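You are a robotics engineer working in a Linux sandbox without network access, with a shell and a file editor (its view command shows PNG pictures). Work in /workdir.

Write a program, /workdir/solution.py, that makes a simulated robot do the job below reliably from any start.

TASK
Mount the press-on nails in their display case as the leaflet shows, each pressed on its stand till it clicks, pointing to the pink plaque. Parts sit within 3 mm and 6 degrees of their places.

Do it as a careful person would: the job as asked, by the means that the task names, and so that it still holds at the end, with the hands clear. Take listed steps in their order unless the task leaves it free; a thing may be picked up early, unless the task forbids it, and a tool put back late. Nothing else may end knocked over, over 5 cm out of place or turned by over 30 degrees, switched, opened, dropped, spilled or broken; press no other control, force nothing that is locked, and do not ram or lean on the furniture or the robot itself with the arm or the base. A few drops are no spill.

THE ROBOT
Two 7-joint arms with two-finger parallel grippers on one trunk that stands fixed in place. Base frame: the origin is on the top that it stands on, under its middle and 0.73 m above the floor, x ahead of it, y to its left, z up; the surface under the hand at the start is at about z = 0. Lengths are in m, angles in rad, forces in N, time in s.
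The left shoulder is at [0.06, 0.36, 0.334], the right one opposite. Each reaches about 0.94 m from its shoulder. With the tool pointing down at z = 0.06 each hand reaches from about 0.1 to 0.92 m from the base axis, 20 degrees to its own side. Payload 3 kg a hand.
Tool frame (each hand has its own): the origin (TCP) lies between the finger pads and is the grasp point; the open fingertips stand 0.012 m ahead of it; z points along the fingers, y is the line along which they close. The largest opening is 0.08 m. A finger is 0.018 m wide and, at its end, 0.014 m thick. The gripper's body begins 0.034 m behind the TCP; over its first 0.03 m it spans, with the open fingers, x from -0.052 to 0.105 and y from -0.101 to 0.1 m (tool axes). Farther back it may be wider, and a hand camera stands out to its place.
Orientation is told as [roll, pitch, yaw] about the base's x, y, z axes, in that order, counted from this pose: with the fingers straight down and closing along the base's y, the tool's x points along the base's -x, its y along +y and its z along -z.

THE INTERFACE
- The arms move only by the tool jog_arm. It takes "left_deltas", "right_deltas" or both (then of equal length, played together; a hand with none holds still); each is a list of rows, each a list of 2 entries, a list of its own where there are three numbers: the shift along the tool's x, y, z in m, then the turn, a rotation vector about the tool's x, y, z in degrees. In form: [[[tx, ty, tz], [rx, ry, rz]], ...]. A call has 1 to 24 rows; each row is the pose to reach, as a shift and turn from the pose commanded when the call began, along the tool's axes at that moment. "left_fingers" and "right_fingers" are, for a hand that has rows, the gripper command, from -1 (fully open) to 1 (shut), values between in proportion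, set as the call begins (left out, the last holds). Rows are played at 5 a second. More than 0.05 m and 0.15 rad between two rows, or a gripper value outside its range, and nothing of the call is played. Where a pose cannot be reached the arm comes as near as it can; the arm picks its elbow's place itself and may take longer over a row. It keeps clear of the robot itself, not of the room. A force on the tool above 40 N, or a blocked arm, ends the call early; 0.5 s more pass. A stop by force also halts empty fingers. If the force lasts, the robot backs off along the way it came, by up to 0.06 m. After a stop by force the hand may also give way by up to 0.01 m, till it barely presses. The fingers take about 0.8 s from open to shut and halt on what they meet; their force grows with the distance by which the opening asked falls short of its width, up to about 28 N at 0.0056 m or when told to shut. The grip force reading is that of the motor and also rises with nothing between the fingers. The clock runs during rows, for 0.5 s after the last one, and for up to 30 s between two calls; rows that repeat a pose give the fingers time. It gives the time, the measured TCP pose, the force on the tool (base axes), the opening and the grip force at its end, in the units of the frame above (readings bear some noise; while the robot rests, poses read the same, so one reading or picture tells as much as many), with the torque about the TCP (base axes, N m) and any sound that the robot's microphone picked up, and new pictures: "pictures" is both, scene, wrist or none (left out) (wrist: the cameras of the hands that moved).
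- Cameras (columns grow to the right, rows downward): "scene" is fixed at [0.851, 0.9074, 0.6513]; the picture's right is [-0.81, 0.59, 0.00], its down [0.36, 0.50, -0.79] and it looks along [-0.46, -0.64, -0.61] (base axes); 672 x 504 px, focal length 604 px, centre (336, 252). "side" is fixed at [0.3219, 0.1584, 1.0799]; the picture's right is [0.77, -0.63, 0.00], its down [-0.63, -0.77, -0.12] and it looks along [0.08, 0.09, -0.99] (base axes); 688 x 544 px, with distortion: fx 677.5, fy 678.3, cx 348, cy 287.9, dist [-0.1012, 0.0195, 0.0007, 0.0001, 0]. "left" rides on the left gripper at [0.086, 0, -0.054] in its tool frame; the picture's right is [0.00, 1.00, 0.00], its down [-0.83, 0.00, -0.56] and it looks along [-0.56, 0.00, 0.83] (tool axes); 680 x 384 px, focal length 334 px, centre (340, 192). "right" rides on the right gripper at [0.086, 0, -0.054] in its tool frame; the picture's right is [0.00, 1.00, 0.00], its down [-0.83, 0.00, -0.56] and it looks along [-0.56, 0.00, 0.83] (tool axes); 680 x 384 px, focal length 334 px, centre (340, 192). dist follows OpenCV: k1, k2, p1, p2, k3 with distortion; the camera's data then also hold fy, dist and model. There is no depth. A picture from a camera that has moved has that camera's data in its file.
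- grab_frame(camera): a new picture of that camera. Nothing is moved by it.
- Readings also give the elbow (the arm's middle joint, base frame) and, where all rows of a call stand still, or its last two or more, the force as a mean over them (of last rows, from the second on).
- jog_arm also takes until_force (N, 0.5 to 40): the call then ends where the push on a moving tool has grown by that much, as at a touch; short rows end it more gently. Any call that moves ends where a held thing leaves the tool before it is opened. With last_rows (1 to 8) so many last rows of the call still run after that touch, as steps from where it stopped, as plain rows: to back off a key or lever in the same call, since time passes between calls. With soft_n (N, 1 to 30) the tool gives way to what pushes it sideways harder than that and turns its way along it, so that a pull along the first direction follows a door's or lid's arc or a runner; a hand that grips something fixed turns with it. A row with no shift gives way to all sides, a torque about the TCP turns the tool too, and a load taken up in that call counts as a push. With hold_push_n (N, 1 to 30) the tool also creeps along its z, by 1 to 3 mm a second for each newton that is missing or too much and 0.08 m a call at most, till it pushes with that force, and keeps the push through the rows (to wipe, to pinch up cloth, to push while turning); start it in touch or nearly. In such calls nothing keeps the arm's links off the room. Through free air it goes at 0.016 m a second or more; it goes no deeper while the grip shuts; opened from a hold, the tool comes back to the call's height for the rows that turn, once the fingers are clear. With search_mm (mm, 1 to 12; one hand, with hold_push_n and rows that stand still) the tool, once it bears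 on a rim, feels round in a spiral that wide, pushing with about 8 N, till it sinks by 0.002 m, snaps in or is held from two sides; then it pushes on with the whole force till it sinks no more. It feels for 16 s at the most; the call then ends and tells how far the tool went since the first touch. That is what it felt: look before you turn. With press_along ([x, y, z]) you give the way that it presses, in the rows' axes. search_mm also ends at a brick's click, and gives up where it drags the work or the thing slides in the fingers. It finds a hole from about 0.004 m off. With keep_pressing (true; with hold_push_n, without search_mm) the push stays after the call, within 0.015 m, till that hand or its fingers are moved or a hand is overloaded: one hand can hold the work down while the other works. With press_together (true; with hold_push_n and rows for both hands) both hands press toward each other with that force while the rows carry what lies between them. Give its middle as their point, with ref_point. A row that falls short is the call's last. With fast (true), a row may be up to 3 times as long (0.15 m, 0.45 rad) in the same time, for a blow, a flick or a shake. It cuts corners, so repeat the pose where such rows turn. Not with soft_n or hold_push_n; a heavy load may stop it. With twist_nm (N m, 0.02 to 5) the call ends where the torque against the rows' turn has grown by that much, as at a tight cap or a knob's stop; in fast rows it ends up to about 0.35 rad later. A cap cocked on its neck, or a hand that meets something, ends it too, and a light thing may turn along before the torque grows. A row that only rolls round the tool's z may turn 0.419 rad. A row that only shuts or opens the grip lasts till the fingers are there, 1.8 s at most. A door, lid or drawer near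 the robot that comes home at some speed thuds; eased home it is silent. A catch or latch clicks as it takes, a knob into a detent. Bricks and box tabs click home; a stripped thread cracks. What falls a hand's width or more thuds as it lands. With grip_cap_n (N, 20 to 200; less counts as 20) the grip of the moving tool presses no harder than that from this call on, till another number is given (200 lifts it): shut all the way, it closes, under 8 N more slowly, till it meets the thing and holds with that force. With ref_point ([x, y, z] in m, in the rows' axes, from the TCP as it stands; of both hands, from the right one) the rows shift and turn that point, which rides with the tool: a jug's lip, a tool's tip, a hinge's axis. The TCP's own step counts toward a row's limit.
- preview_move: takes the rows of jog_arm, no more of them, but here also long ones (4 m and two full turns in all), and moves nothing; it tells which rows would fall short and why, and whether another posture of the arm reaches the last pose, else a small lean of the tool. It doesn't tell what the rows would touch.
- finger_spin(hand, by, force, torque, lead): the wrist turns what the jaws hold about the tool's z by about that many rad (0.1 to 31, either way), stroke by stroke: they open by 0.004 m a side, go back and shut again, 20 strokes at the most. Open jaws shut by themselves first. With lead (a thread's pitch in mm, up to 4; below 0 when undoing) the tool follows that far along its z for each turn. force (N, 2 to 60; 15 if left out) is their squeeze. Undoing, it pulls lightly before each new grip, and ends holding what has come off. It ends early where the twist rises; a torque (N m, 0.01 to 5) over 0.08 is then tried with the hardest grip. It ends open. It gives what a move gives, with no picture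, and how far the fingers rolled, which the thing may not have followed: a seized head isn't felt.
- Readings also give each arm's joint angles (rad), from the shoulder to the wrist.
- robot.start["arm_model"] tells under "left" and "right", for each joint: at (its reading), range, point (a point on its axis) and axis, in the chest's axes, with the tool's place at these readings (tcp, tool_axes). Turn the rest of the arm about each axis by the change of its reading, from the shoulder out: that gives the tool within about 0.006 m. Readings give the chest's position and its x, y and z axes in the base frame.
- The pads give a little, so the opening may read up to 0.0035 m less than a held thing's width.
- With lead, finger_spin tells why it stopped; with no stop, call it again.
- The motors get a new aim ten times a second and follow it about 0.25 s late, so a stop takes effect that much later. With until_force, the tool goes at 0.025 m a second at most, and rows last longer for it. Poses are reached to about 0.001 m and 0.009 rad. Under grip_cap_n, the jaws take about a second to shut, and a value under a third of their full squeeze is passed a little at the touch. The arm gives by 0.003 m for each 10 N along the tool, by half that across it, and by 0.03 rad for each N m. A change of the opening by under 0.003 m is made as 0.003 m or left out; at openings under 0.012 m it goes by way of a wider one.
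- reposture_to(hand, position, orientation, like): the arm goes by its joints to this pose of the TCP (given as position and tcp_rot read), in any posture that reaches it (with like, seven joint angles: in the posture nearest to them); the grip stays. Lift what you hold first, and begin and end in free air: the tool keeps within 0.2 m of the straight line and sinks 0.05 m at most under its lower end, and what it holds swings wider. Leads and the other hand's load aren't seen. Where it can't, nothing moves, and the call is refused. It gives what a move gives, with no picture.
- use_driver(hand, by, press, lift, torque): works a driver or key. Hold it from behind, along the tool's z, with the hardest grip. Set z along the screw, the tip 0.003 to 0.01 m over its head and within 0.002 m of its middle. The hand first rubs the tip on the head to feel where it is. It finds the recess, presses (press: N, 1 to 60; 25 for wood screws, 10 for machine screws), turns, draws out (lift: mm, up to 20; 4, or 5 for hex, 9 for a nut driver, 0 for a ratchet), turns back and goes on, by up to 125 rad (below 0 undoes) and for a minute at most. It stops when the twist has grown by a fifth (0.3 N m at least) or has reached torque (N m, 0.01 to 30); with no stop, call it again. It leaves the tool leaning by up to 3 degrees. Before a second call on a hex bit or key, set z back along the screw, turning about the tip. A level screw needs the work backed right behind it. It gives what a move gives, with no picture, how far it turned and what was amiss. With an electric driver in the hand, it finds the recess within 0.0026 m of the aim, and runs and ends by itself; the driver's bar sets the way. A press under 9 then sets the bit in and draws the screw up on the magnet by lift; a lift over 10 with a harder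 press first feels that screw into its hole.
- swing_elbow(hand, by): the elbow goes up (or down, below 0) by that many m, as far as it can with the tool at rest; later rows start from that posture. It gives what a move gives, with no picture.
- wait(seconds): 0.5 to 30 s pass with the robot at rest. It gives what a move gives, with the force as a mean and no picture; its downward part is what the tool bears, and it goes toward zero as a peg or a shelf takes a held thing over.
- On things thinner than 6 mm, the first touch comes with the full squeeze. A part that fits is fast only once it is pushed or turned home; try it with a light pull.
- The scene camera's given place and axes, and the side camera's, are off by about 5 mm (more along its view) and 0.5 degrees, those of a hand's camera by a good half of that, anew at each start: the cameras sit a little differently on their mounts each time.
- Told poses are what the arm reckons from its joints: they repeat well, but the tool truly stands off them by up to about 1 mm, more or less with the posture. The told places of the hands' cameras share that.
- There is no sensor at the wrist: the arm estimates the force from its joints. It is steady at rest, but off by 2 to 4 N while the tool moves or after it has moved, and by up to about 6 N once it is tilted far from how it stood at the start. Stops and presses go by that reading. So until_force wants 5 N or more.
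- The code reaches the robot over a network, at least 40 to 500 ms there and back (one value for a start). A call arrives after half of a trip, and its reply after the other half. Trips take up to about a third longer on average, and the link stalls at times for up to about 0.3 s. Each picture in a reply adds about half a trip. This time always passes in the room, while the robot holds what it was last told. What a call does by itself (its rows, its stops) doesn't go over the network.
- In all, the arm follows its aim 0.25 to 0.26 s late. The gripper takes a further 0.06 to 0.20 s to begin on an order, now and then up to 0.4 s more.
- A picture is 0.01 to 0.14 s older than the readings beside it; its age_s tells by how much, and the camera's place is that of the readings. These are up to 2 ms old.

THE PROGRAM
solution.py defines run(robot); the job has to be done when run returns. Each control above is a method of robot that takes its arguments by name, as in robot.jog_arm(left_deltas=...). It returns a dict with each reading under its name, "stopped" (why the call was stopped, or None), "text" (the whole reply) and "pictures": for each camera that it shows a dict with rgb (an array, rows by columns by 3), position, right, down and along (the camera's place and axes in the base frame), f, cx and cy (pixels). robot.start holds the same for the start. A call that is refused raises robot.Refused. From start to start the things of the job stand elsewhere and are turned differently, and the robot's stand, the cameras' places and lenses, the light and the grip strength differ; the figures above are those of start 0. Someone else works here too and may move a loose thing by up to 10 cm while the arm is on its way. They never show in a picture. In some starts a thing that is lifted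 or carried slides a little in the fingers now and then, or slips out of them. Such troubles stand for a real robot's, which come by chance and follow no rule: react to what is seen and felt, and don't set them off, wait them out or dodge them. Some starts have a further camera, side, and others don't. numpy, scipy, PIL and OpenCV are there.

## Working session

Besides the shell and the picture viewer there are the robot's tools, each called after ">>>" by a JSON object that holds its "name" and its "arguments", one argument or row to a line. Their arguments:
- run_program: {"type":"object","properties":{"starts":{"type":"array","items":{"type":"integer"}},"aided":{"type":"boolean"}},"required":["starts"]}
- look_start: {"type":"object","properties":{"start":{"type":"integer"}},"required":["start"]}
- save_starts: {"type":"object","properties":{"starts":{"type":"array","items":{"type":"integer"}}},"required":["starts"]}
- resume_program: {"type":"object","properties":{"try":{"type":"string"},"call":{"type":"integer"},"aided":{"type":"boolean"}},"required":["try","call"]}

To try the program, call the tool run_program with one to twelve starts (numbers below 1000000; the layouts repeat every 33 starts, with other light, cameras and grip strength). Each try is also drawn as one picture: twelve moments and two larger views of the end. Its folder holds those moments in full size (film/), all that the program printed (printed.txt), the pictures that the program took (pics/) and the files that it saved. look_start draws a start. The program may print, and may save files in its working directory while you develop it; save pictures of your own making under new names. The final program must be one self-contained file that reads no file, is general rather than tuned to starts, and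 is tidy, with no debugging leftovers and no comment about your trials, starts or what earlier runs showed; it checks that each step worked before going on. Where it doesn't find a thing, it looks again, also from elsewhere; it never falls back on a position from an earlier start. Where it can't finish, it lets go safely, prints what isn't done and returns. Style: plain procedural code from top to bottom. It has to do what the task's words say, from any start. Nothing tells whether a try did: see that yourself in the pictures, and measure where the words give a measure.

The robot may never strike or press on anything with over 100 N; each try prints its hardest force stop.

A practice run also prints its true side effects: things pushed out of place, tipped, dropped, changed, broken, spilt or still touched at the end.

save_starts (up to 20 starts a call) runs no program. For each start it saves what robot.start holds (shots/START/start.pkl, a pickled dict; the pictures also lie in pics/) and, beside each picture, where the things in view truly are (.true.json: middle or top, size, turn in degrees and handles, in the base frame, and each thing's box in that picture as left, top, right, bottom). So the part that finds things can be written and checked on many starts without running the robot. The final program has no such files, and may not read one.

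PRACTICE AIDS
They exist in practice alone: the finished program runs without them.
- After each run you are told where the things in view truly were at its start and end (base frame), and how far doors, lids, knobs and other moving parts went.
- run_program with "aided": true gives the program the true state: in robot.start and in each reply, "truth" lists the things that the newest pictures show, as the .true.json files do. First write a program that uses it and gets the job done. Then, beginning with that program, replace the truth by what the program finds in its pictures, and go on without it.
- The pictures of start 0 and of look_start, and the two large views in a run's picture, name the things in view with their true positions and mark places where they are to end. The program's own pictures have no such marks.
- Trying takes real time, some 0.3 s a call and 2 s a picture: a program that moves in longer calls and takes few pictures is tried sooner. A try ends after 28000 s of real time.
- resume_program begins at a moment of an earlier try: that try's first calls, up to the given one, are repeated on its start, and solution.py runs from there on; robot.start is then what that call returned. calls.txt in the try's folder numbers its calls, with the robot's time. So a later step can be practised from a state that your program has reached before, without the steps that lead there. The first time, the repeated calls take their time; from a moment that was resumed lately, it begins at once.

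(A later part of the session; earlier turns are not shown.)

```bash
cd /workdir && cat src/b_things.py src/c_plan.py
```

```text
# ---------------------------------------------------------------- the things

NAILS = ("red", "blue", "white", "purple", "green")  # as in the leaflet, from the left behind the plaque
STANDS = tuple(f"stand {number}" for number in range(5))
TABLE_EDGE, WALL = -0.29, 0.56
PITCH = 0.038
PLINTH = 0.014
ON_RIB = 0.0302
LYING = at(z=0.0107, pitch=1.8)


def box(length, width, bottom, top, y=0.0):
    """Points along the long edges of a box."""
    return np.array([[x, y + side * width / 2, z] for x in np.linspace(-length / 2, length / 2, 9)
                     for side in (-1, 1) for z in (bottom, top)])


def rings(*profile, x=0.0):
    """Points on circles round an upright axis, each given by radius and height."""
    return np.array([[x + radius * math.cos(angle), radius * math.sin(angle), z] for radius, z in profile
                     for angle in np.arange(0, 2 * math.pi, math.pi / 12)])


def part(tint, points, wall=0.0):
    """A convex piece of a shape. A flat one tops a wall this high, or is the mouth of a hole if below 0."""
    return tint, points, wall


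def shell(tint, width, stations=slice(None)):
    """The two halves of a nail, which arches over its x and points along its -y."""
    outline = ((0.0148, 0.42), (0.0125, 0.75), (0.009, 0.95), (0.003, 1), (-0.003, 0.94), (-0.0075, 0.77),
               (-0.011, 0.56), (-0.015, 0.17))
    half = np.array([[out * width / 2, y, top - 0.0064 * out ** 1.6 - 4.8 * y ** 2]
                     for y, share in outline[stations] for out in np.linspace(0, share, 4) for top in (0.003, 0.0039)])
    return [part(tint, half), part(tint, half * (-1, 1, 1))]


def finger_pads(width):
    corners = ((0.0091, -0.0054), (0.0089, 0.0092), (0.0057, 0.012))
    pad = np.array([[way * x, width / 2 + y, z] for x, z in corners
                    for way, back in ((1, 0.0093), (-1, 0.0081)) for y in (0.0002, back)])
    return [part("dark", pad), part("dark", pad * (1, -1, 1))]


# Each shape lists its parts from the bottom up.
SHAPES = {
    "leaflet": [part("pale", box(0.42, 0.193, 0, 0)),
                part("pale", np.vstack([box(0.42, 0.193, 0, 0), box(0.42, 0.04, 0.265, 0.265, 0.0765)]))],
    "base": [part("dark", box(0.2255, 0.0695, PLINTH, PLINTH), PLINTH),
             part("plaque", box(0.101, 0.007, PLINTH, PLINTH, -0.0307), PLINTH),
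             part("white", box(0.2032, 0.0472, 0.021, 0.021), 0.007)]
    + [part("dark", rings((0.0112, 0.021), x=index * PITCH), -0.007) for index in range(-2, 3)],
    "rack": [part("wood", box(0.124, 0.16, 0.01, 0.01), 0.003)],
    "cover": [part("cover", box(0.21, 0.054, 0, 0.068))],
    "stand": [part("gold", rings((0.011, 0.0011), (0.011, 0.0075))),
              part("gold", rings((0.006, 0.0075), (0.006, 0.0295), (0.0025, 0.033))),
              part("gold", rings((0.0024, 0.033), (0.0024, 0.043))),
              part("white", rings((0.0026, 0.043), (0.0026, 0.0444), (0.0012, 0.047)))],
    "red": shell("red", 0.0177),
    "blue": shell("blue", 0.0149),
    "white": shell("pale", 0.0161),
    "purple": shell("purple", 0.0149, slice(6)) + shell("pale", 0.0149, slice(5, None)),
    "green": shell("green", 0.0137)}
COVER_RIM = ([part("rim", box(0.2102, 0.003, 0, 0.0027, side * 0.0257)) for side in (1, -1)]
             + [part("rim", box(0.003, 0.0544, 0, 0.0027) + (side * 0.1036, 0, 0)) for side in (1, -1)])


def shape_of(name):
    return SHAPES[name.split()[0]]


def points_of(name):
    return np.vstack([points for _, points, _ in shape_of(name)])


def is_upright(pose):
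    return pose[2, 2] > 0.9


def seat(index):
    """Where a stand belongs, in the base's axes."""
    return at((index - 2) * PITCH, 0, PLINTH)


MAST_FOOT = rings((0.042, 0), (0.042, 0.09))
MAST_PLATE = box(0.184, 0.052, 0.09, 0.104) - (0.018, 0, 0)


def room_point(along, inward, height=0.0):
    """A point given along the wall and toward it."""
    return along * state["along"] + inward * state["inward"] + (0, 0, height)


def bounds(points, yaw=0.0, lean=0.0):
    """Six planes that bound some points and all below them; the one in front may lean back."""
    normals = np.array([[1, 0, 0], [-1, 0, 0], [0, 1, 0], [0, -1, 0], [0, 0, 1], [0, -math.cos(lean), math.sin(lean)]])
    normals = normals @ turn(2, yaw).T
    return np.c_[normals, (points @ normals.T).max(0)]


def solids(things):
    """Everything that an arm has to keep clear of."""
    wall = pose_from(room_point(0.3, WALL), np.c_[state["along"], state["inward"], (0, 0, 1)])
    blocks = [box(3, 1, 0, 2, 0.5), box(3, 0.22, 0, 0.13)]
    if "leaflet" not in things:
        blocks += [box(0.8, 0.55, 0, 0.27) + (0.15, 0, 0), box(3, 3, 0, 0.085)]
    shelf = np.array([[*-state["inward"], 0.13 - WALL]] * 3 + [[0, 0, -1, -0.71]] * 3)
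    found = [shelf, bounds(MAST_FOOT), bounds(MAST_PLATE)] + [bounds(placed(wall, block), yaw_of(wall)) for block in blocks]
    for name, pose in things.items():
        points, yaw = points_of(name), yaw_of(pose)
        if name in STANDS and is_upright(pose):
            points, yaw = points[np.linalg.norm(points[:, :2], axis=1) < 0.007], yaw_of(things.get("base", pose))
        found.append(bounds(placed(pose, points), yaw, 0.52 if name == "leaflet" else 0.0))
    return np.array(found)


def without(things, *names):
    return {name: pose for name, pose in things.items() if name not in names}


def distance_to(planes, points):
    """How far each point is from the nearest of these solids."""
    over = points @ planes[..., :3].reshape(-1, 3).T - planes[..., 3].ravel()
    return over.reshape(points.shape[:-1] + planes.shape[:2]).max(-1).min(-1)


def floor_under(point, planes):
    """The height of what lies below a point."""
    heights = np.arange(0, point[2], 0.0005)
    return heights[distance_to(planes, np.outer(heights, (0, 0, 1)) + point * (1, 1, 0)) <= 0].max(initial=0)


def place_of(name):
    """Where a nail or the cover belongs, in the base's axes."""
    return at(z=PLINTH) if name == "cover" else seat(NAILS.index(name)) @ at(0, -0.0018, 0.044)


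# ---------------------------------------------------------------- choosing postures

HOVER = at(z=0.09)
HAND_BALLS = ARM_BALLS[ARM_BALLS[:, 0] == 6, 1:]


def finger_balls(opening):
    return np.array([[0, side * (opening / 2 + out), z, radius] for side in (1, -1)
                     for out, z, radius in ((0.007, 0.004, 0.008), (0.013, -0.018, 0.012))])


def ball_gap(tools, balls, planes):
    """How far some balls that ride with the tool stay from these solids, over all the poses."""
    return min((distance_to(planes, placed(tool, balls[:, :3])) - balls[:, 3]).min() for tool in tools)


def room_gap(hand, joints, planes):
    """For each posture, how far the arm stays from the room."""
    centres = arm_balls(hand, joints)[:, 3:]
    return (np.minimum(distance_to(planes, centres), centres[..., 2]) - ARM_BALLS[3:, 4]).min(1)


def rest_posture(hand):
    """Folded out of the other arm's way."""
    if hand == state["near"]:
        return np.array([-1.3, -0.1, 0, 2.3, 0, 0.95, -0.8])
    return np.array([0.15, -0.95, 0, 2.85, 0, 1.25, -0.6])


def awkwardness(hand, joints, planes, least_slack):
    """For each posture, how awkward it is; endless if it can't be used."""
    slack = np.minimum(joints - LOW, HIGH - joints).min(1)
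    own, room = own_gap(hand, joints, rest_posture(OTHER[hand])), room_gap(hand, joints, planes)
    cost = (4 * np.maximum(0.25 - slack, 0) + 40 * np.maximum(0.05 - own, 0) + 500 * np.maximum(0.025 - own, 0)
            + 60 * np.maximum(0.015 - room, 0) + 0.5 * np.maximum(np.abs(joints[:, 4]) - 0.8, 0)
            + 0.3 * np.abs(joints[:, 2]) + 3 * np.maximum(0.8 - joints[:, 3], 0))
    return np.where((slack > least_slack) & (own > 0.013) & (room > 0.003), cost, np.inf)


def usable_postures(hand, tool, planes):
    """The postures in which the arm can be sent to a tool pose, and what each costs."""
    joints = postures(hand, tool)
    joints = joints[(np.abs(joints[:, 2]) < 1.5) & (np.minimum(joints - LOW, HIGH - joints).min(1) > 0.14)]
    cost = awkwardness(hand, joints, planes, 0.14) if len(joints) else np.zeros(0)
    cost += 12 * sum(other == hand and apart(pose, tool) < 0.02 and np.trace(pose[:3, :3].T @ tool[:3, :3]) > 2.985
                     for other, pose in state["failed"])
    return joints[cost < np.inf], cost[cost < np.inf]


def reach(hand, tool, planes, opening):
    """The cost of working at a pose, and the posture from which to go down to it."""
    way = [at(z=rise) @ tool for rise in (0, 0.03, 0.06)]
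    fingers = ball_gap(way, finger_balls(opening), planes)
    if fingers < 0.0005 or ball_gap(way, HAND_BALLS, planes) < 0.003:
        return np.inf, None
    high, high_cost = usable_postures(hand, HOVER @ tool, planes)
    if not len(high):
        return np.inf, None
    low = lowered(hand, high, HOVER[2, 3])
    cost = awkwardness(hand, low, planes, 0.05) + 0.5 * high_cost + 4 * np.maximum(np.abs(low - high).max(1) - 0.3, 0)
    return cost.min() + 60 * max(0.008 - fingers, 0), high[cost.argmin()] if cost.min() < np.inf else None


def finger_drop(tool):
    """How far the fingertips reach below the tool's origin."""
    return -(finger_pads(0)[0][1] * (1, 0, 1) @ tool[2, :3]).min()


def width_across(name):
    """The width of a thing where it is gripped."""
    return 2 * points_of(name)[:, 0].max() if name in NAILS else {"cover": 0.054, "base": 0.0695, "rack": 0.004}.get(name, 0.012)


def holds(name, pose, planes):
    """The ways to hold a thing as it rests: what each costs, the tool's pose in the thing's axes, the opening before."""
    lengthwise, spare, leans = pose[:3, 0], 0.022, (0, 0.25, -0.2)
    if name in NAILS:
        grips, lengthwise, spare = [(0, at(0, 0.002, -0.003))], pose[:3, 1], 0.008
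        leans = (0, 0.15, -0.15, 0.3, -0.3, 0.45, -0.42, 0.6)
    elif name in STANDS and is_upright(pose):
        grips, leans = [(0, at(z=0.021)), (2, at(z=0.027))], (0, 0.25, -0.25, 0.5, -0.45, 0.75, 1)
    elif name in STANDS:
        grips, lengthwise, leans = [(0, at(z=0.0225))], pose[:3, 2], (-0.42, -0.3, -0.15, 0, 0.3, 0.6)
    elif name == "cover":
        grips = [(30 * abs(x), at(x, 0, 0.052)) for x in (0, -0.03, 0.03, -0.06, 0.06, -0.09, 0.09)]
        leans += (0.5, -0.45, 0.75, 1)
    elif name == "base":
        grips = [(10 * abs(x), at(x, 0, 0.009)) for x in (0, -0.05, 0.05, -0.09, 0.09)]
    else:
        grips, spare = [(0, rib @ at(z=-0.007)) for rib in state["free ribs"]], 0.011
        lengthwise = pose[:3, :3] @ state["rib way"]
    found, opening = [], min(width_across(name) + spare, 0.08)
    itself = bounds(placed(pose, points_of(name)), yaw_of(pose))[None]
    for extra, grip in grips:
        point = (pose @ grip)[:3, 3]
        for yaw in math.atan2(lengthwise[1], lengthwise[0]) + np.array([0, math.pi]):
            floor = max(floor_under(placed(at(*point, yaw), (0, side * opening / 2, 0)), planes) for side in (1, -1))
            for lean in leans:
                tool = at(*point, yaw, lean) @ DOWNWARD @ at(z=-0.004)
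                tool[2, 3] = max(tool[2, 3], floor + finger_drop(tool) + 0.001)
                if name != "cover" or ball_gap([tool], HAND_BALLS, itself) > 0.003:
                    found.append((extra + 3 * abs(lean), inverse(pose) @ tool, opening))
    return found


def alike(name, pose):
    """The poses in which a thing is just as it is in this one."""
    return turned(pose, 24 if name in STANDS and is_upright(pose) else 2 if name == "cover" else 1)


def cheapest(hand, poses, hold, planes, opening):
    """Of some poses of a held thing, the handiest: its cost, the posture above it and the pose."""
    return min(((*reach(hand, pose @ hold, planes, opening), pose) for pose in poses), key=lambda option: option[0])


def obstacles(name, goal, things):
    """The solids for a hand that takes a thing to a goal: neither the thing nor the stand that it goes on."""
    return solids({other: pose for other, pose in things.items()
                   if other != name and (other not in STANDS or name not in NAILS or apart(pose, goal) > 0.005)})


def plan_transfer(name, goals, things, limit=np.inf):
    """The handiest way to take a thing to one of some goals, if there is one that costs less than the limit."""
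    planes = obstacles(name, goals[0], things)
    later = obstacles(name, goals[0], without(things, *riders(name)))
    ways = holds(name, things[name], planes)
    if len(alike(name, things[name])) > 1:
        ways = [way for way in ways if way[1][0, 0] < 0]
    options = [(extra + 0.6 * (hand != state["near"]), hand, hold, opening) for hand in SIDE for extra, hold, opening in ways]
    best = {"cost": np.inf}
    for extra, hand, hold, opening in sorted(options, key=lambda option: option[0]):
        if extra + 0.3 > min(best["cost"], limit):
            break
        pick, joints, pose = cheapest(hand, alike(name, things[name]), hold, planes, opening)
        if extra + pick < min(best["cost"], limit):
            put, _, goal = cheapest(hand, goals, hold, later, opening - 0.002)
            if extra + pick + put < min(best["cost"], limit):
                best = {"cost": extra + pick + put, "name": name, "hand": hand, "hold": hold, "opening": opening,
                        "joints": joints, "pose": pose, "goal": goal}
    return best


def free_spots(name, room):
    """Places on the table this far from everything else: near the thing, near the base and between the arms."""
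    things = state["things"]
    spots = np.array([room_point(along, inward, 0.005) for along in np.arange(0.05, 0.85, 0.04)
                      for inward in np.arange(TABLE_EDGE + 0.14, 0.32, 0.04)])
    feet = np.linalg.norm(spots[:, None, :2] - TRUNK_BALLS[[0, 5, 10], :2], axis=-1).min(1)
    lack = np.maximum(room - distance_to(solids(without(things, name)), spots), 0) + np.maximum(0.3 - feet, 0) / 2
    found = []
    for middle in (things[name][:3, 3], things["base"][:3, 3], (0.4, 0, 0), (0.4, 0, 0)):
        spot = spots[(10 * lack + np.linalg.norm(spots - middle, axis=1)).argmin()]
        found.append(at(*spot[:2]))
        lack[np.linalg.norm(spots - spot, axis=1) < 0.09] = np.inf
    return found


def riders(name):
    """The nails that go with a thing when it is slid."""
    things = state["things"]
    return [nail for nail in NAILS if name == "rack" and nail in things and is_on_rib(things[nail])]


def moved_to(name, pose):
    """The things as they would be with one of them elsewhere."""
    things = state["things"]
    return {**things, **{other: pose @ inverse(things[name]) @ things[other] for other in [name] + riders(name)}}


def is_on_rib(pose):
    rack = state["things"].get("rack")
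    return rack is not None and apart(pose, rack) < 0.085 and abs(pose[2, 3] - ON_RIB) < 0.005


def small_shifts(name):
    """Poses to which the base or the rack can be slid while staying close to where it was found."""
    home, things = state["home"][name], state["things"]
    others = solids(without(things, name, *riders("rack")))
    rim = points_of(name) * (1, 1, 0) + (0, 0, 0.005)
    poses = [at(0.04 * math.cos(way), 0.04 * math.sin(way)) @ home @ at(yaw=yaw)
             for yaw in (0, 0.22, -0.22, 0.42, -0.42) for way in np.arange(0, 6.2, math.pi / 4)]
    poses += [home @ at(yaw=yaw) for yaw in (0.42, -0.42)]

    def gap(pose):
        points = placed(pose, rim)
        feet = np.linalg.norm(points[:, None, :2] - TRUNK_BALLS[:10, :2], axis=-1) - TRUNK_BALLS[:10, 3]
        return min(distance_to(others, points).min(), feet.min())

    needed = min(0.008, gap(things[name]) - 0.001)
    return [pose for pose in poses
            if all(gap(things[name] @ nudge(share * between(things[name], pose))) > needed for share in (0.35, 0.7, 1))]
```

```bash
cd /workdir && cat src/d_move.py src/e_see.py
```

```text
# ---------------------------------------------------------------- moving

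def act(control, **arguments):
    """Call a control and keep track of the readings and of what is in the hand."""
    reply = getattr(state["robot"], control)(**arguments)
    state["reading"].update(reply)
    state["clicked"] |= "snap" in str(reply.get("heard"))
    held = state["held"]
    if held:
        state["things"][held["name"]] = tool_of(held["hand"]) @ inverse(held["hold"])
        if "left the tool" in (reply.get("stopped") or "") or width_of(held["hand"]) < 0.002:
            state["held"] = None
            state["aim"][held["hand"]] = tool_of(held["hand"])
            forget(held["name"])
            raise Trouble(f"the {held['name']} slipped out of the fingers")
    return reply


def is_held(name):
    return bool(state["held"]) and state["held"]["name"] == name


def forget(name):
    """A thing is no longer where it was."""
    if name in state["things"]:
        state["last seen"][name] = state["things"].pop(name)
    state["placed"].pop(name, None)
    state["inspected"] = False


def carried_balls(hand):
    """Balls that fill the fingers and what they hold, in the tool's axes."""
    balls, held = finger_balls(width_of(hand)), state["held"]
    if not held or held["hand"] != hand:
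        return balls
    low, high = points_of(held["name"]).min(0), points_of(held["name"]).max(0)
    middles = (low + high) / 2 + np.outer(np.linspace(-0.4, 0.4, 5), (high[0] - low[0], 0, 0))
    return np.vstack([balls, np.insert(placed(inverse(held["hold"]), middles), 3, math.hypot(*(high - low)[1:]) / 2, 1)])


def route(hand, goal):
    """Postures that lead to the goal clear of everything, by straight joint moves."""
    start, rng, held = joints_of(hand), state["rng"], state["held"]
    planes, carried = solids(without(state["things"], held and held["name"])), carried_balls(hand)

    def spare(joints):
        tips, axes = link_frames(hand, joints)[6]
        load = distance_to(planes, tips[:, None] + carried[:, :3] @ axes.swapaxes(1, 2)) - carried[:, 3]
        room = np.minimum(room_gap(hand, joints, planes), load.min(1))
        return np.minimum(own_gap(hand, joints, joints_of(OTHER[hand])) - 0.04, room - 0.025)

    ends = np.array([start, goal])
    tight = np.minimum(spare(ends), 0) - 0.002
    edge = min(TABLE_EDGE + 0.08, *link_frames(hand, ends)[6][0] @ state["inward"]) - 0.01 if held else -9

    def is_clear(a, b):
        joints = np.linspace(a, b, int(np.abs(b - a).max() / 0.04) + 2)
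        needed = np.minimum((tight + 0.04 * np.abs(joints[:, None] - ends).max(-1)).min(1), 0)
        tips = link_frames(hand, joints)[6][0]
        astray = np.linalg.norm(tips - np.linspace(tips[0], tips[-1], len(tips)), axis=1).max()
        return (astray < 0.17 and tips[:, 2].min() > tips[[0, -1], 2].min() - 0.035
                and (tips @ state["inward"]).min() > edge and (spare(joints) >= needed).all())

    if is_clear(start, goal):
        return [goal]
    for spread in (0.15, 0.3, 0.6, 1.0):
        via = start + rng.uniform(-0.2, 1.2, (1500, 1)).clip(0, 1) * (goal - start) + rng.normal(0, spread, (1500, 7))
        via[::2, [2, 4]] *= 0.3
        via[::2, 5] = math.pi - via[::2, 1] - via[::2, 3]
        via = via[((via > LOW + 0.05) & (via < HIGH - 0.05)).all(1)]
        nodes = np.vstack([ends, via[(spare(via) > 0.005) & (link_frames(hand, via)[6][0][:, 2] > 0.11)][:90]])
        tips, axes = link_frames(hand, nodes)[6]
        cost = np.linalg.norm(nodes[:, None] - nodes, axis=-1) + 2 + axes[:, 2, 2] + 3 * tips[:, 2]
        checked = set()
        for _ in range(400):
            before = dijkstra(cost, indices=0, return_predecessors=True)[1]
            if before[1] < 0:
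                break
            chain = [1]
            while chain[0]:
                chain.insert(0, before[chain[0]])
            for a, b in zip(chain, chain[1:]):
                if (a, b) not in checked and not is_clear(nodes[a], nodes[b]):
                    cost[a, b] = cost[b, a] = 0
                    break
                checked.add((a, b))
            else:
                return list(nodes[chain[1:]])
    state["failed"].append((hand, pose_from(*link_frames(hand, goal)[6])))
    raise Trouble(f"there is no clear way for the {hand} arm")


def travel(hand, goal):
    """Take the arm through free air into a posture, once the other arm is folded away."""
    other = OTHER[hand]
    if np.abs(joints_of(other) - rest_posture(other)).max() > 0.3:
        follow_route(other, rest_posture(other))
    follow_route(hand, goal)


def follow_route(hand, goal):
    """A leg that the robot refuses is gone in halves."""
    legs = route(hand, goal)
    while legs:
        tool = pose_from(*link_frames(hand, legs[0])[6])
        try:
            reply = act("reposture_to", hand=hand, position=tool[:3, 3].tolist(), like=legs[0].tolist(),
                        orientation=Rotation.from_matrix((tool @ DOWNWARD)[:3, :3]).as_euler("xyz").tolist())
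        except state["robot"].Refused:
            if np.abs(legs[0] - joints_of(hand)).max() > 0.4 and len(legs) < 12:
                legs.insert(0, (legs[0] + joints_of(hand)) / 2)
            else:
                move(hand, tool)
                legs.pop(0)
            continue
        state["aim"][hand] = tool_of(hand) if reply["stopped"] else tool
        if reply["stopped"]:
            raise Trouble(f"the {hand} arm was stopped on its way: {reply['stopped']}")
        legs.pop(0)


def jog(hand, *poses, step=0.02, opening=None, **options):
    """Lead the tool straight through some poses and let it come to rest, or stop where the options say."""
    aim = state["aim"][hand]
    rows = []
    for start, end in zip((aim,) + poses, poses):
        change = between(start, end)
        count = int(max(np.linalg.norm(change[:3]) / step, np.linalg.norm(change[3:]) / 0.1)) + 1
        rows += [between(aim, start @ nudge(change * (row + 1) / count)) for row in range(count)]
    rows = [[row[:3].tolist(), np.degrees(row[3:]).tolist()] for row in rows + rows[-1:]]
    if opening is not None:
        options[hand + "_fingers"] = float(np.clip(1 - opening / 0.04, -1, 1))
    reply = act("jog_arm", **{hand + "_deltas": rows}, **options)
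    state["aim"][hand] = tool_of(hand) if reply["stopped"] or "out of reach" in reply["text"] else poses[-1]
    return reply


def move(hand, *poses, **options):
    """Jog through free air, and make sure of getting there."""
    reply = jog(hand, *poses, **options)
    if difference(tool_of(hand), poses[-1]) > 0.004:
        state["failed"].append((hand, poses[-1]))
        raise Trouble(f"the {hand} hand fell short: {reply['stopped'] or 'out of reach'}")


def touch_down(hand, depth, force=6):
    """Sink slowly till the tool meets something, by this depth at most; tells whether it did."""
    goal = at(z=-depth) @ state["aim"][hand]
    reply = jog(hand, goal, step=max(0.0015, depth / 22), until_force=force)
    if "out of reach" in reply["text"] and not reply["stopped"] and difference(tool_of(hand), goal) > 0.007:
        state["failed"].append((hand, goal))
        raise Trouble(f"the {hand} hand can't get low enough")
    return bool(reply["stopped"])


def set_fingers(hand, opening):
    jog(hand, state["aim"][hand], opening=opening)


def rise(hand, height):
    """Go straight up till the tool is at least this high."""
    if tool_of(hand)[2, 3] < height - 0.005:
        jog(hand, at(z=height - state["aim"][hand][2, 3]) @ state["aim"][hand])


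def home_in(hand, pose, along, across):
    """The joints stick, so go up and come down again till the tool is this close to a pose, along the fingers and across."""
    for _ in range(6):
        off = between(tool_of(hand), pose)
        if abs(off[1]) < across and math.hypot(off[0], off[2] / 2) < along:
            return
        aim = state["aim"][hand] @ nudge(0.8 * off)
        move(hand, at(z=0.006) @ aim, aim, step=0.003)


# ---------------------------------------------------------------- reading pictures

# A tint lies along a stretch of log(red / green), log(blue / green), and within a range of log brightness,
# all counted from the table top's: from, to, spread, darkest, lightest.
TINTS = {"table": ((-0.025, 0.008), (0.05, -0.02), 0.024, -1.0, 1.5),
         "cover": ((-0.08, 0.012), (-0.14, 0.015), 0.022, -0.8, 0.2),
         "white": ((-0.2, -0.04), (-0.15, -0.085), 0.028, -0.55, 1.5),
         "dark": ((-0.22, 0.02), (-0.1, -0.03), 0.07, -5, -0.9),
         "wood": ((0.0, -0.3), (0.12, -0.5), 0.05, -1.4, 1),
         "gold": ((0.1, -0.8), (0.3, -1.5), 0.13, -2, 1),
         "plaque": ((0.2, 0.08), (0.65, 0.38), 0.06, -1.4, 1),
         "red": ((0.7, -0.05), (2.2, 0.4), 0.13, -2.2, 1),
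         "blue": ((-0.35, 0.35), (-1.2, 1.0), 0.12, -2, 1),
         "purple": ((0.0, 0.35), (0.5, 1.2), 0.09, -2, 1),
         "green": ((-0.45, -0.15), (-1.7, -0.5), 0.1, -2, 1)}


def tint_maps(rgb, hand):
    """For each tint, how likely each pixel is to have it."""
    red, green, blue = np.log(cv2.GaussianBlur(rgb, (0, 0), 0.8) + 4).transpose(2, 0, 1)
    colour = np.stack([red - green, blue - green, (red + green + blue) / 3], -1)
    pink = (np.abs(colour[..., 0] + colour[..., 1] - 0.33) < 0.19) & (colour[..., 1] > -0.15) & (colour[..., 2] > 3.6)
    if pink.mean() > 0.06 and not is_held("cover"):
        state["table tint"][hand] = np.median(colour[pink], 0)
    colour -= state["table tint"][hand]
    likely = {}
    for tint, (start, end, spread, darkest, lightest) in TINTS.items():
        stretch = np.float32(end) - np.float32(start)
        off = colour[..., :2] - np.float32(start)
        off -= (off @ stretch / (stretch @ stretch)).clip(0, 1)[..., None] * stretch
        misfit = (off ** 2).sum(-1) / spread ** 2 + ((colour[..., 2].clip(darkest, lightest) - colour[..., 2]) / 0.12) ** 2
        likely[tint] = (1 + misfit / 6) ** -4
    total = sum(likely.values()) + 0.004
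    likely["pale"] = likely["white"] + likely["dark"] * (colour[..., 2] + 1.6).clip(0, 0.5) * 2
    likely["rim"] = total * ((cv2.morphologyEx(colour[..., 1], cv2.MORPH_BLACKHAT, np.ones((15, 15))) - 0.04) / 0.08).clip(0, 1)
    return {tint: value / total for tint, value in likely.items()}


def project(view, points):
    """The pixels of some points; far outside the picture for those behind the camera."""
    own = placed(inverse(view["camera"]), points)
    return view["centre"] + view["f"] * own[..., :2] / np.maximum(own[..., 2:], 0.01)


def sample(image, pixels):
    return cv2.remap(image, pixels.astype(np.float32), None, cv2.INTER_LINEAR)


def blank_out(view, points, margin=2):
    """Leave the part of a picture that these points span out of account."""
    ahead = points[placed(inverse(view["camera"]), points)[:, 2] > 0.012]
    if len(ahead) > 2:
        hull = cv2.convexHull(project(view, ahead).round().astype(np.int32))
        cv2.fillConvexPoly(view["open"], hull, 0)
        cv2.polylines(view["open"], [hull], True, 0, 2 * margin)


def make_view(picture, hand):
    """A hand's picture with its camera's pose, its tints and the part that the robot doesn't hide."""
    rgb, tool, width = picture["rgb"].astype(np.float32), tool_of(hand), width_of(hand)
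    view = {"rgb": rgb, "tool": tool, "width": width, "camera": tool @ state["mount"][hand], "f": picture["f"],
            "centre": np.array([picture["cx"], picture["cy"]]) - 0.5, "tints": tint_maps(rgb, hand),
            "open": np.ones(rgb.shape[:2], np.float32)}
    for side in (1, -1):
        tip = box(0.0176, 0.0146, -0.0056, 0.012, side * (width / 2 + 0.0073))
        root = np.vstack([box(0.021, 0.012, -0.0056, -0.0056, side * (width / 2 + 0.014)),
                          box(0.021, 0.016, -0.03, -0.03, side * (width / 2 + 0.02))])
        for points in (tip, root):
            blank_out(view, placed(tool, points))
    others = np.c_[arm_balls(OTHER[hand], joints_of(OTHER[hand])), ARM_BALLS[:, 4]]
    corners = np.vstack([rings((1, 0), (0.7, 0.7), (0.7, -0.7))[::2], [[0, 0, 1]]])
    for ball in np.vstack([TRUNK_BALLS, others]):
        blank_out(view, (ball[:3] + ball[3] * corners).clip((-9, -9, 0), 9))
    blank_out(view, MAST_FOOT)
    blank_out(view, MAST_PLATE)
    return view


def outline(view, shape, pose):
    """Points on the shape's plain outline: in its own axes, their outward directions in the picture, their parts."""
    hulls = []
    for _, points, _ in shape:
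        pixels = project(view, placed(pose, points))
        corners = cv2.convexHull(pixels.astype(np.float32), returnPoints=False).ravel()
        corners = np.r_[corners, corners[0]]
        sides = np.diff(pixels[corners], axis=0)
        lengths = np.linalg.norm(sides, axis=1) + 1e-9
        hulls.append((points[corners], pixels[corners[:-1]], sides[:, ::-1] * (1, -1) / lengths[:, None], lengths))
    found = []
    for index, ((tint, _, wall), (points, _, normals, lengths)) in enumerate(zip(shape, hulls)):
        run = np.r_[0, np.cumsum(lengths.clip(0, 100))]
        marks = np.arange(0.5, run[-1], 1 + run[-1] / 300)
        own = np.stack([np.interp(marks, run, points[:, i]) for i in range(3)], 1)
        outward = normals[np.searchsorted(run, marks) - 1]
        pixels = project(view, placed(pose, own))
        plain = ((project(view, placed(pose, own - (0, 0, wall))) - pixels) * outward).sum(1) < 1
        for other, (_, corners, sides, _) in enumerate(hulls):
            if other > index or (other < index and wall >= 0 and shape[other][0] == tint):
                plain &= (pixels @ sides.T - (corners * sides).sum(1)).max(1) > 1
        found.append(np.c_[own, outward, np.full(len(own), index), pixels][plain])
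    found = np.vstack(found + [np.full(8, -9)])
    found = found[sample(view["open"], found[None, :, 6:])[0] > 0.99]
    return found[:, :3], found[:, 3:5], found[:, 5].astype(int)


def edges(view, shape, pose, reach):
    """How far outward from the shape's outline the picture's edges lie, in pixels, and how clear they are."""
    own, outward, parts = outline(view, shape, pose)
    if not len(own):
        return own, outward, np.zeros(0), np.zeros(0), np.zeros(0)
    steps = np.arange(-reach - 2, reach + 2.1, 0.5)
    lines = project(view, placed(pose, own))[:, None] + steps[:, None] * outward[:, None]
    tinted = np.choose(parts[:, None], [sample(view["tints"][tint], lines) for tint, _, _ in shape])
    usable = sample(view["open"], lines)
    drop = (tinted[:, :-8] + tinted[:, 1:-7] - tinted[:, 7:-1] - tinted[:, 8:]) / 2
    agreeing = drop[:, 2 * reach].clip(0, 1)
    if reach > 2:
        drop = drop * usable[:, :-8] * usable[:, 8:] * (1 - 0.6 * (steps[4:-4] / reach) ** 2)
        drop = cv2.GaussianBlur(drop, (5, 1), 0)
        return own, outward, steps[4:-4][drop.argmax(1)], drop.max(1).clip(0, 1), agreeing
    colours = sample(view["rgb"], lines)
    contrast = colours[:, 3:5].mean(1) - colours[:, -5:-3].mean(1)
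    slope = np.einsum("nsc,nc->ns", colours[:, 2:-4] - colours[:, 4:-2], contrast).clip(0) ** 2 + 1e-6
    clear = (np.linalg.norm(contrast, axis=1) / (colours.mean((1, 2)) + 10) / 0.5).clip(0, 1)
    return own, outward, slope @ steps[3:-3] / slope.sum(1), clear * (0.3 + 0.7 * agreeing), agreeing


def fit(views, shape, guess, spread, reaches=(12, 8, 5, 3, 3, 2, 2, 2)):
    """Lay a shape on its edges in the pictures; spread is how far it may shift and turn in its own axes."""
    pose, spread = guess, np.array(spread) + 1e-7
    for reach in reaches:
        slopes, misses, weights = [], [], []
        for view in views:
            own, outward, miss, clear, _ = edges(view, view.get("shape", shape), pose, reach)
            pixels = project(view, placed(pose, own))
            slopes.append(np.stack([((project(view, placed(pose @ nudge(1e-5 * axis), own)) - pixels) * outward).sum(1)
                                    for axis in np.eye(6)], 1) / 1e-5)
            misses.append(miss)
            weights.append(clear)
        slopes, misses, weights = np.vstack(slopes) * spread, np.concatenate(misses), np.concatenate(weights)
        change, scale = np.zeros(6), reach
        for _ in range(8):
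            trust = weights / (1 + ((misses - slopes @ change) / scale) ** 2) ** 2 / reach
            change = np.linalg.solve(slopes.T * trust @ slopes + np.eye(6),
                                     slopes.T * trust @ misses - between(guess, pose) / spread)
            scale = max(0.7 * scale, reach / 4)
        pose = pose @ nudge(change * spread)
    return pose


def agreement(views, shape, pose):
    """The share of a shape's outline along which the pictures agree with it."""
    shares = np.concatenate([edges(view, view.get("shape", shape), pose, 2)[4] for view in views])
    return shares.sum() / (len(shares) + 8)


def calibrate(hand, views):
    """Find from the fingers how the hand's camera sits on its mount."""
    own = [dict(view, camera=state["mount"][hand], shape=finger_pads(view["width"]), open=np.ones_like(view["open"]))
           for view in views]
    back = [dict(view, camera=np.eye(4), shape=[part(tint, placed(inverse(view["camera"]), points))
                                               for tint, points, _ in view["shape"]]) for view in own]
    error = fit(back, None, np.eye(4), [0.003] * 3 + [0.004] * 3, (20, 12, 8, 5, 3, 3, 2, 2, 2))
    state["mount"][hand] = state["mount"][hand] @ inverse(error)
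    return agreement(back, None, error)


def hiding(views, *names):
    """Copies of the views in which these things are left out of account."""
    copies = [dict(view, open=view["open"].copy()) for view in views]
    for view in copies:
        for name in set(names) & set(state["things"]):
            points = placed(state["things"][name], points_of(name))
            blank_out(view, np.vstack([points, points * (1, 1, 0)]), 4)
    return copies


def stencils(shape, pose, cell):
    """For each tint of a shape: its lowest and highest level, and weights that answer to it in a picture from above."""
    parts = [(tint, placed(pose, points)) for tint, points, _ in shape]
    extent = max(np.linalg.norm(points[:, :2], axis=1).max() for _, points in parts)
    rim = int((0.005 + 0.08 * extent) / cell)
    middle = int(extent / cell) + rim + 1
    labels = np.full((2 * middle + 1,) * 2, -1, np.int32)
    tints = list(dict.fromkeys(tint for tint, _ in parts))
    for tint, points in parts:
        hull = cv2.convexHull(((points[:, :2] / cell + middle) * 16).round().astype(np.int32))
        cv2.fillConvexPoly(labels, hull, tints.index(tint), shift=4)
    found = {}
    for index, tint in enumerate(tints):
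        inside = labels == index
        around = cv2.dilate(inside.astype(np.uint8), cv2.getStructuringElement(cv2.MORPH_ELLIPSE, (2 * rim + 1,) * 2)) > inside
        heights = next({points[:, 2].min(), points[:, 2].max()} for own, points in parts if own == tint)
        found[tint] = heights, (inside / inside.sum() - around / around.sum()) * math.sqrt(inside.sum())
    total = sum(weights.clip(0).sum() for _, weights in found.values())
    return {tint: (heights, np.float32(weights / total)) for tint, (heights, weights) in found.items()}


def from_above(views, tint, grid):
    """How much of a tint the views show, on average, at each point of a level grid."""
    total, weight = 0, 0.05
    for view in views:
        pixels = project(view, grid)
        seen = sample(view["open"], pixels)
        total, weight = total + sample(view["tints"][tint], pixels) * seen, weight + seen
    return total / weight


def search(views, shape, posture, middle, radius, count=1):
    """The likeliest poses of a shape near a point, best first, with their scores; posture is how it rests."""
    extent = max(np.linalg.norm(placed(posture, points)[:, :2], axis=1).max() for _, points, _ in shape)
    cell = 0.005 if extent > 0.2 else 0.002
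    marks = np.arange(-radius - extent, radius + extent, cell)
    grid = np.stack(np.meshgrid(middle[0] + marks, middle[1] + marks), -1)
    tinted = {tint: np.min([from_above(views, tint, np.insert(grid, 2, height, -1)) for height in heights], 0)
              for tint, (heights, _) in stencils(shape, posture, cell).items()}
    yaws = np.linspace(0, 2 * math.pi, 1 if extent < 0.012 else 24 if extent < 0.05 else 72, endpoint=False)
    best, best_yaw = np.full(grid.shape[:2], -1.0), np.zeros(grid.shape[:2])
    for yaw in yaws:
        score = sum(cv2.filter2D(tinted[tint], -1, weights, borderType=cv2.BORDER_CONSTANT)
                    for tint, (_, weights) in stencils(shape, at(yaw=yaw) @ posture, cell).items())
        best_yaw[score > best] = yaw
        best = np.maximum(best, score)
    inward = grid @ state["inward"][:2]
    best[(np.linalg.norm(grid - middle[:2], axis=-1) > radius) | (inward < TABLE_EDGE) | (inward > WALL)] = -1
    found = []
    for _ in range(count):
        peak = np.unravel_index(best.argmax(), best.shape)
        found.append((at(*grid[peak], yaw=best_yaw[peak]) @ posture, best[peak]))
        best[np.linalg.norm(grid - grid[peak], axis=-1) < max(0.02, extent / 3)] = -1
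    return found
```

```bash
cd /workdir && cat src/f_find.py
```

```text
# ---------------------------------------------------------------- finding things

def look(hand):
    return make_view(act("grab_frame", camera=hand)["pictures"][hand], hand)


def view_from(hand, target, distance, leans=(0.59, 0.4, 0.2), yaws=np.arange(0, 6.2, math.pi / 6)):
    """Look at a point from the handiest posture; gives a list with that view, or an empty one."""
    held = state["held"]
    planes, options = solids(without(state["things"], held and held["name"])), []
    for yaw in yaws:
        for rank, lean in enumerate(leans):
            tool = at(*target, yaw, lean) @ DOWNWARD @ at(*-placed(CAMERA, (0, 0, distance)))
            if ball_gap([tool], carried_balls(hand), planes) > 0.02:
                options += [(cost + 0.4 * rank + 0.15 * np.linalg.norm(joints - joints_of(hand)), joints)
                            for joints, cost in zip(*usable_postures(hand, tool, planes))]
    if not options:
        return []
    travel(hand, min(options, key=lambda option: option[0])[1])
    return [look(hand)]


def learn_camera(hand):
    """Look at the fingers at several openings, over the table."""
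    for along in (0.65, 0.4, 0.15):
        if hand in state["calibrated"] or state["held"]:
            return
        views = view_from(hand, room_point(along * (1 if hand == state["near"] else 0.6), 0.05), 0.44)
        for opening in (0.012, 0.03):
            set_fingers(hand, opening)
            views.append(look(hand))
        state["mount"][hand] = CAMERA
        if calibrate(hand, views) > 0.4:
            state["calibrated"].add(hand)
        set_fingers(hand, 0.08)


def looking_hand():
    """The hand to look with, its camera ready."""
    hand = state["held"]["hand"] if state["held"] else state["near"]
    learn_camera(hand)
    return hand


def looks_of(name):
    """A thing's shape as it shows close up: the cover's rim, a stand down to its hole, the base with what is in it."""
    if name == "cover":
        return COVER_RIM
    if name in STANDS and name in state["placed"]:
        return [part("gold", rings((0.011, 0.0075)))] + shape_of(name)[1:]
    if name != "base":
        return shape_of(name)
    inside = without(state["placed"], "cover")
    holes = [hole for index, hole in enumerate(shape_of(name)[3:]) if stand_in(index) is None]
    return shape_of(name)[:3] + holes + [part(tint, placed(place, points)) for other, place in inside.items()
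                                         for tint, points, _ in looks_of(other)]


def stand_in(index):
    """The stand that is seated in a hole."""
    return next((name for name, place in state["placed"].items() if name in STANDS and apart(place, seat(index)) < 0.01), None)


def note(name, pose):
    """Take down where a thing is; what is set in the base goes with it."""
    state["things"][name] = pose
    if name == "base":
        state["things"].update({other: pose @ place for other, place in state["placed"].items()})


def play_of(name, pose, shift):
    """How far a resting thing may be from where it is thought to be, as shifts and turns in its own axes."""
    if name in STANDS:
        return [shift, shift, 0.0005, 0, 0, 0] if is_upright(pose) else [0.001, shift, shift, 40 * shift, 0.05, 0]
    if name in NAILS:
        tilt = 0.005 if is_on_rib(pose) else 0.03
        return [shift, shift, 0.0005, tilt, tilt, 30 * shift]
    return [shift, shift, 0.0005, 0.002, 0.002, 5 * shift]


def rivals(name, pose):
    """The poses for which this one is easily taken."""
    if name in NAILS and not is_on_rib(pose):
        return turned(pose, 2) + turned(pose @ at(pitch=math.pi), 2)
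    return turned(pose, 2 if name in ("leaflet", *NAILS) else 1)


def guesses(name, views, middle, radius):
    """The likely poses of a thing near a point, in all the ways in which it may rest."""
    things, fell = state["things"], name in state["last seen"]
    shape = shape_of(name) if name == "cover" else looks_of(name)
    rests = [at(z=ON_RIB if name in NAILS else 0)]
    if name in NAILS and fell:
        rests += [at(z=0.003), at(z=0.071)]
    if name in STANDS and fell:
        rests += [LYING, at(z=0.016) @ LYING]
    found = [(score, pose, rest) for rest in rests for pose, score in search(views, shape, rest, middle, radius, 1 + fell)]
    log("guesses", name, ["%.2f" % entry[0] for entry in found])
    ground = solids({other: things[other] for other in ("leaflet", "base", "rack", "cover") if other in things})
    poses = []
    for score, pose, rest in found:
        if score > max(0.18, 0.7 * max(entry[0] for entry in found)):
            if name in NAILS and not fell or is_on_rib(pose):
                poses.append(pose)
            if fell and name in NAILS + STANDS:
                floor = floor_under(placed(pose, (0, 0, 0.015 * (name in STANDS))) + (0, 0, 0.04), ground)
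                poses.append(at(z=floor + (0.003 if name in NAILS else 0 if is_upright(pose) else LYING[2, 3]) - pose[2, 3]) @ pose)
            elif name not in NAILS:
                poses += turned(pose, 2 if name == "base" else 1)
    return poses


def uncluttered(name, views):
    """The views without the things that could be taken for this one or that hide it."""
    others = ["leaflet"] + (["base"] if name == "cover" else [*STANDS] if name in STANDS else [])
    others += [other for other in NAILS + STANDS if is_held(other)]
    return hiding(views, *(other for other in others if other != name))


def best_fit(name, views, shape, poses, shift, reaches):
    """Fit a thing from several poses and their rivals; gives the best agreement and its pose."""
    fits = [fit(views, shape, guess, play_of(name, guess, shift), reaches) for pose in poses for guess in rivals(name, pose)]
    log("fits", name, ["%.2f" % agreement(views, shape, pose) for pose in fits])
    return max(((agreement(views, shape, pose), pose) for pose in fits), key=lambda entry: entry[0], default=(0, None))


def find(name, views, middle, radius):
    """Look for a thing near a point in views from above."""
    views = uncluttered(name, views)
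    if name in STANDS and name not in state["last seen"]:
        views = hiding(views, "rack")
    shift, reaches = (0.03, (60, 40, 40, 25, 25, 12, 8, 5, 3)) if name == "leaflet" else (0.006, (12, 8, 5, 3, 3))
    shape = shape_of(name) if name == "cover" else looks_of(name)
    share, pose = best_fit(name, views, shape, guesses(name, views, middle, radius), shift, reaches)
    if share > (0.08 if name == "cover" else 0.2):
        note(name, pose)
        before = state["last seen"].get(name, pose)
        state["home"][name] = pose @ inverse(before) @ state["home"].get(name, before)
        log("found", name, error=(name, pose))


def missing():
    return [name for name in ("leaflet", "base", "rack", "cover", *STANDS, *NAILS) if name not in state["things"]]


def survey(hand, offset):
    """Look over the whole table for the things whose places aren't known."""
    things, views = state["things"], []
    for along, inward in ((0.68, -0.07), (0.68, 0.18), (0.4, 0.18), (0.12, 0.18), (0.12, -0.07), (0.4, -0.07)):
        views += view_from(hand, room_point(along + offset[0], inward + offset[1]), 0.44)
    if "leaflet" not in things:
        facing = math.atan2(state["inward"][1], state["inward"][0]) + np.array([0, -0.3, 0.3])
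        views += view_from(hand, room_point(0.45 + offset[0], 0.42, 0.1), 0.5, (0, -0.2, 0.2), facing)
    for name in missing():
        if name == "leaflet":
            find(name, views, room_point(0.45, 0.45), 0.25)
        elif name not in NAILS or name in state["last seen"]:
            find(name, views, room_point(0.42, 0.08), 0.56)
        elif "rack" in things:
            find(name, views, things["rack"][:3, 3], 0.09)


def find_missing():
    """Look for what isn't known: round the place where it was last seen, then everywhere and from other sides."""
    for name in missing():
        if name in state["last seen"] and name not in state["things"]:
            middle = state["last seen"][name][:3, 3] * (1, 1, 0)
            views = views_round(middle, 0.3)
            if views:
                find(name, views, middle, 0.2)
    for offset in ((0, 0), (0.1, -0.07), (-0.1, 0.05)):
        if missing():
            survey(looking_hand(), offset)
    if missing():
        raise Trouble("can't find the " + ", ".join(missing()))


def confirm(name, views):
    """Fit a thing anew to one close view or two; raises Trouble if it isn't there."""
    views, guess, shape = uncluttered(name, views), state["things"][name], looks_of(name)
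    shift, reaches = 0.004 / len(views), (20, 12, 8, 5, 3, 3, 2, 2, 2)[2 * len(views) - 2:]
    share, pose = best_fit(name, views, shape, [guess], shift, reaches)
    if name == "base" and len(views) == 1:
        rival_share, rival = best_fit(name, views, shape, [guess @ at(PITCH), guess @ at(-PITCH)], shift, reaches)
        pose = rival if rival_share > share + 0.12 else pose
    share = agreement(views[-1:], shape[2:] if name == "cover" and len(views) > 1 else shape, pose)
    log("confirm", name, "agreement %.2f" % share, "moved", between(guess, pose), error=(name, pose))
    if share < (0.15 if is_held("cover") or "cover" in state["placed"] else 0.28):
        if name in NAILS and is_on_rib(guess):
            forget("rack")
        forget(name)
        raise Trouble(f"the {name} isn't where it was")
    note(name, pose)
    return pose


def check_hold(view):
    """See how the held thing sits between the fingers, where it may have slid or swung."""
    held = state["held"]
    name, guess = held["name"], view["tool"] @ inverse(held["as taken"])
    play = ([0.0003, 0.0002, 0.003, 0.005, 0.005, 0] if name in STANDS else
            [0.0003, 0.0008, 0.002, 0.02, 0.01, 0.05] if name in NAILS else [0.003, 0.0003, 0.003, 0.002, 0.05, 0.005])
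    fits = [fit([view], looks_of(name), at(z=-sunk) @ guess, play, (10, 6, 4, 3, 2, 2, 2)) for sunk in (0, 0.005)]
    shares = [agreement([view], looks_of(name), pose) for pose in fits]
    pose = fits[int(shares[1] > shares[0] + 0.03)]
    log("in hand", name, "agreement %.2f %.2f" % tuple(shares), "moved", between(guess, pose), error=(name, pose))
    if max(shares) > 0.25:
        held["hold"] = inverse(pose) @ view["tool"]
        state["things"][name] = pose
    elif name == "cover":
        held["misses"] += 1
        raise Trouble("the cover has shifted in the fingers")


def views_round(point, distance):
    """Two views of a point from above, from different sides."""
    hand = looking_hand()
    return [view for side in (1, -1) for view in view_from(hand, point + side * 0.2 * distance * state["along"], distance)]


def is_in_place(name, views):
    """Whether the pictures show a part where it was set."""
    expected = state["things"][name]
    pose = fit(views, looks_of(name), expected, [0.003, 0.003, 0.0003, 0.005, 0.005, 0.1 * (name not in STANDS)], (10, 6, 4, 3, 2, 2))
    share, off = agreement(views, looks_of(name), pose), between(expected, pose)
    log("placed", name, "agreement %.2f" % share, off, error=(name, expected))
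    return share > 0.22 and np.linalg.norm(off[:2]) < 0.003 and abs(off[5]) < 0.1


def check_placed(name, views):
    """Make sure that a part sits in its place; in case of doubt, look again from close by."""
    if views and is_in_place(name, views):
        return
    views = views_round(state["things"][name][:3, 3], 0.2)
    confirm("base", views)
    if not is_in_place(name, views):
        forget(name)
        raise Trouble(f"the {name} isn't in its place")


def inspect_base():
    """Make sure that everything that was set in the base is still there."""
    views = views_round(placed(state["things"]["base"], (0, 0, 0.03)), 0.26)
    confirm("base", views)
    for index, nail in enumerate(NAILS):
        if stand_in(index):
            check_placed(nail if nail in state["placed"] else stand_in(index), views)
    state["inspected"] = True
```

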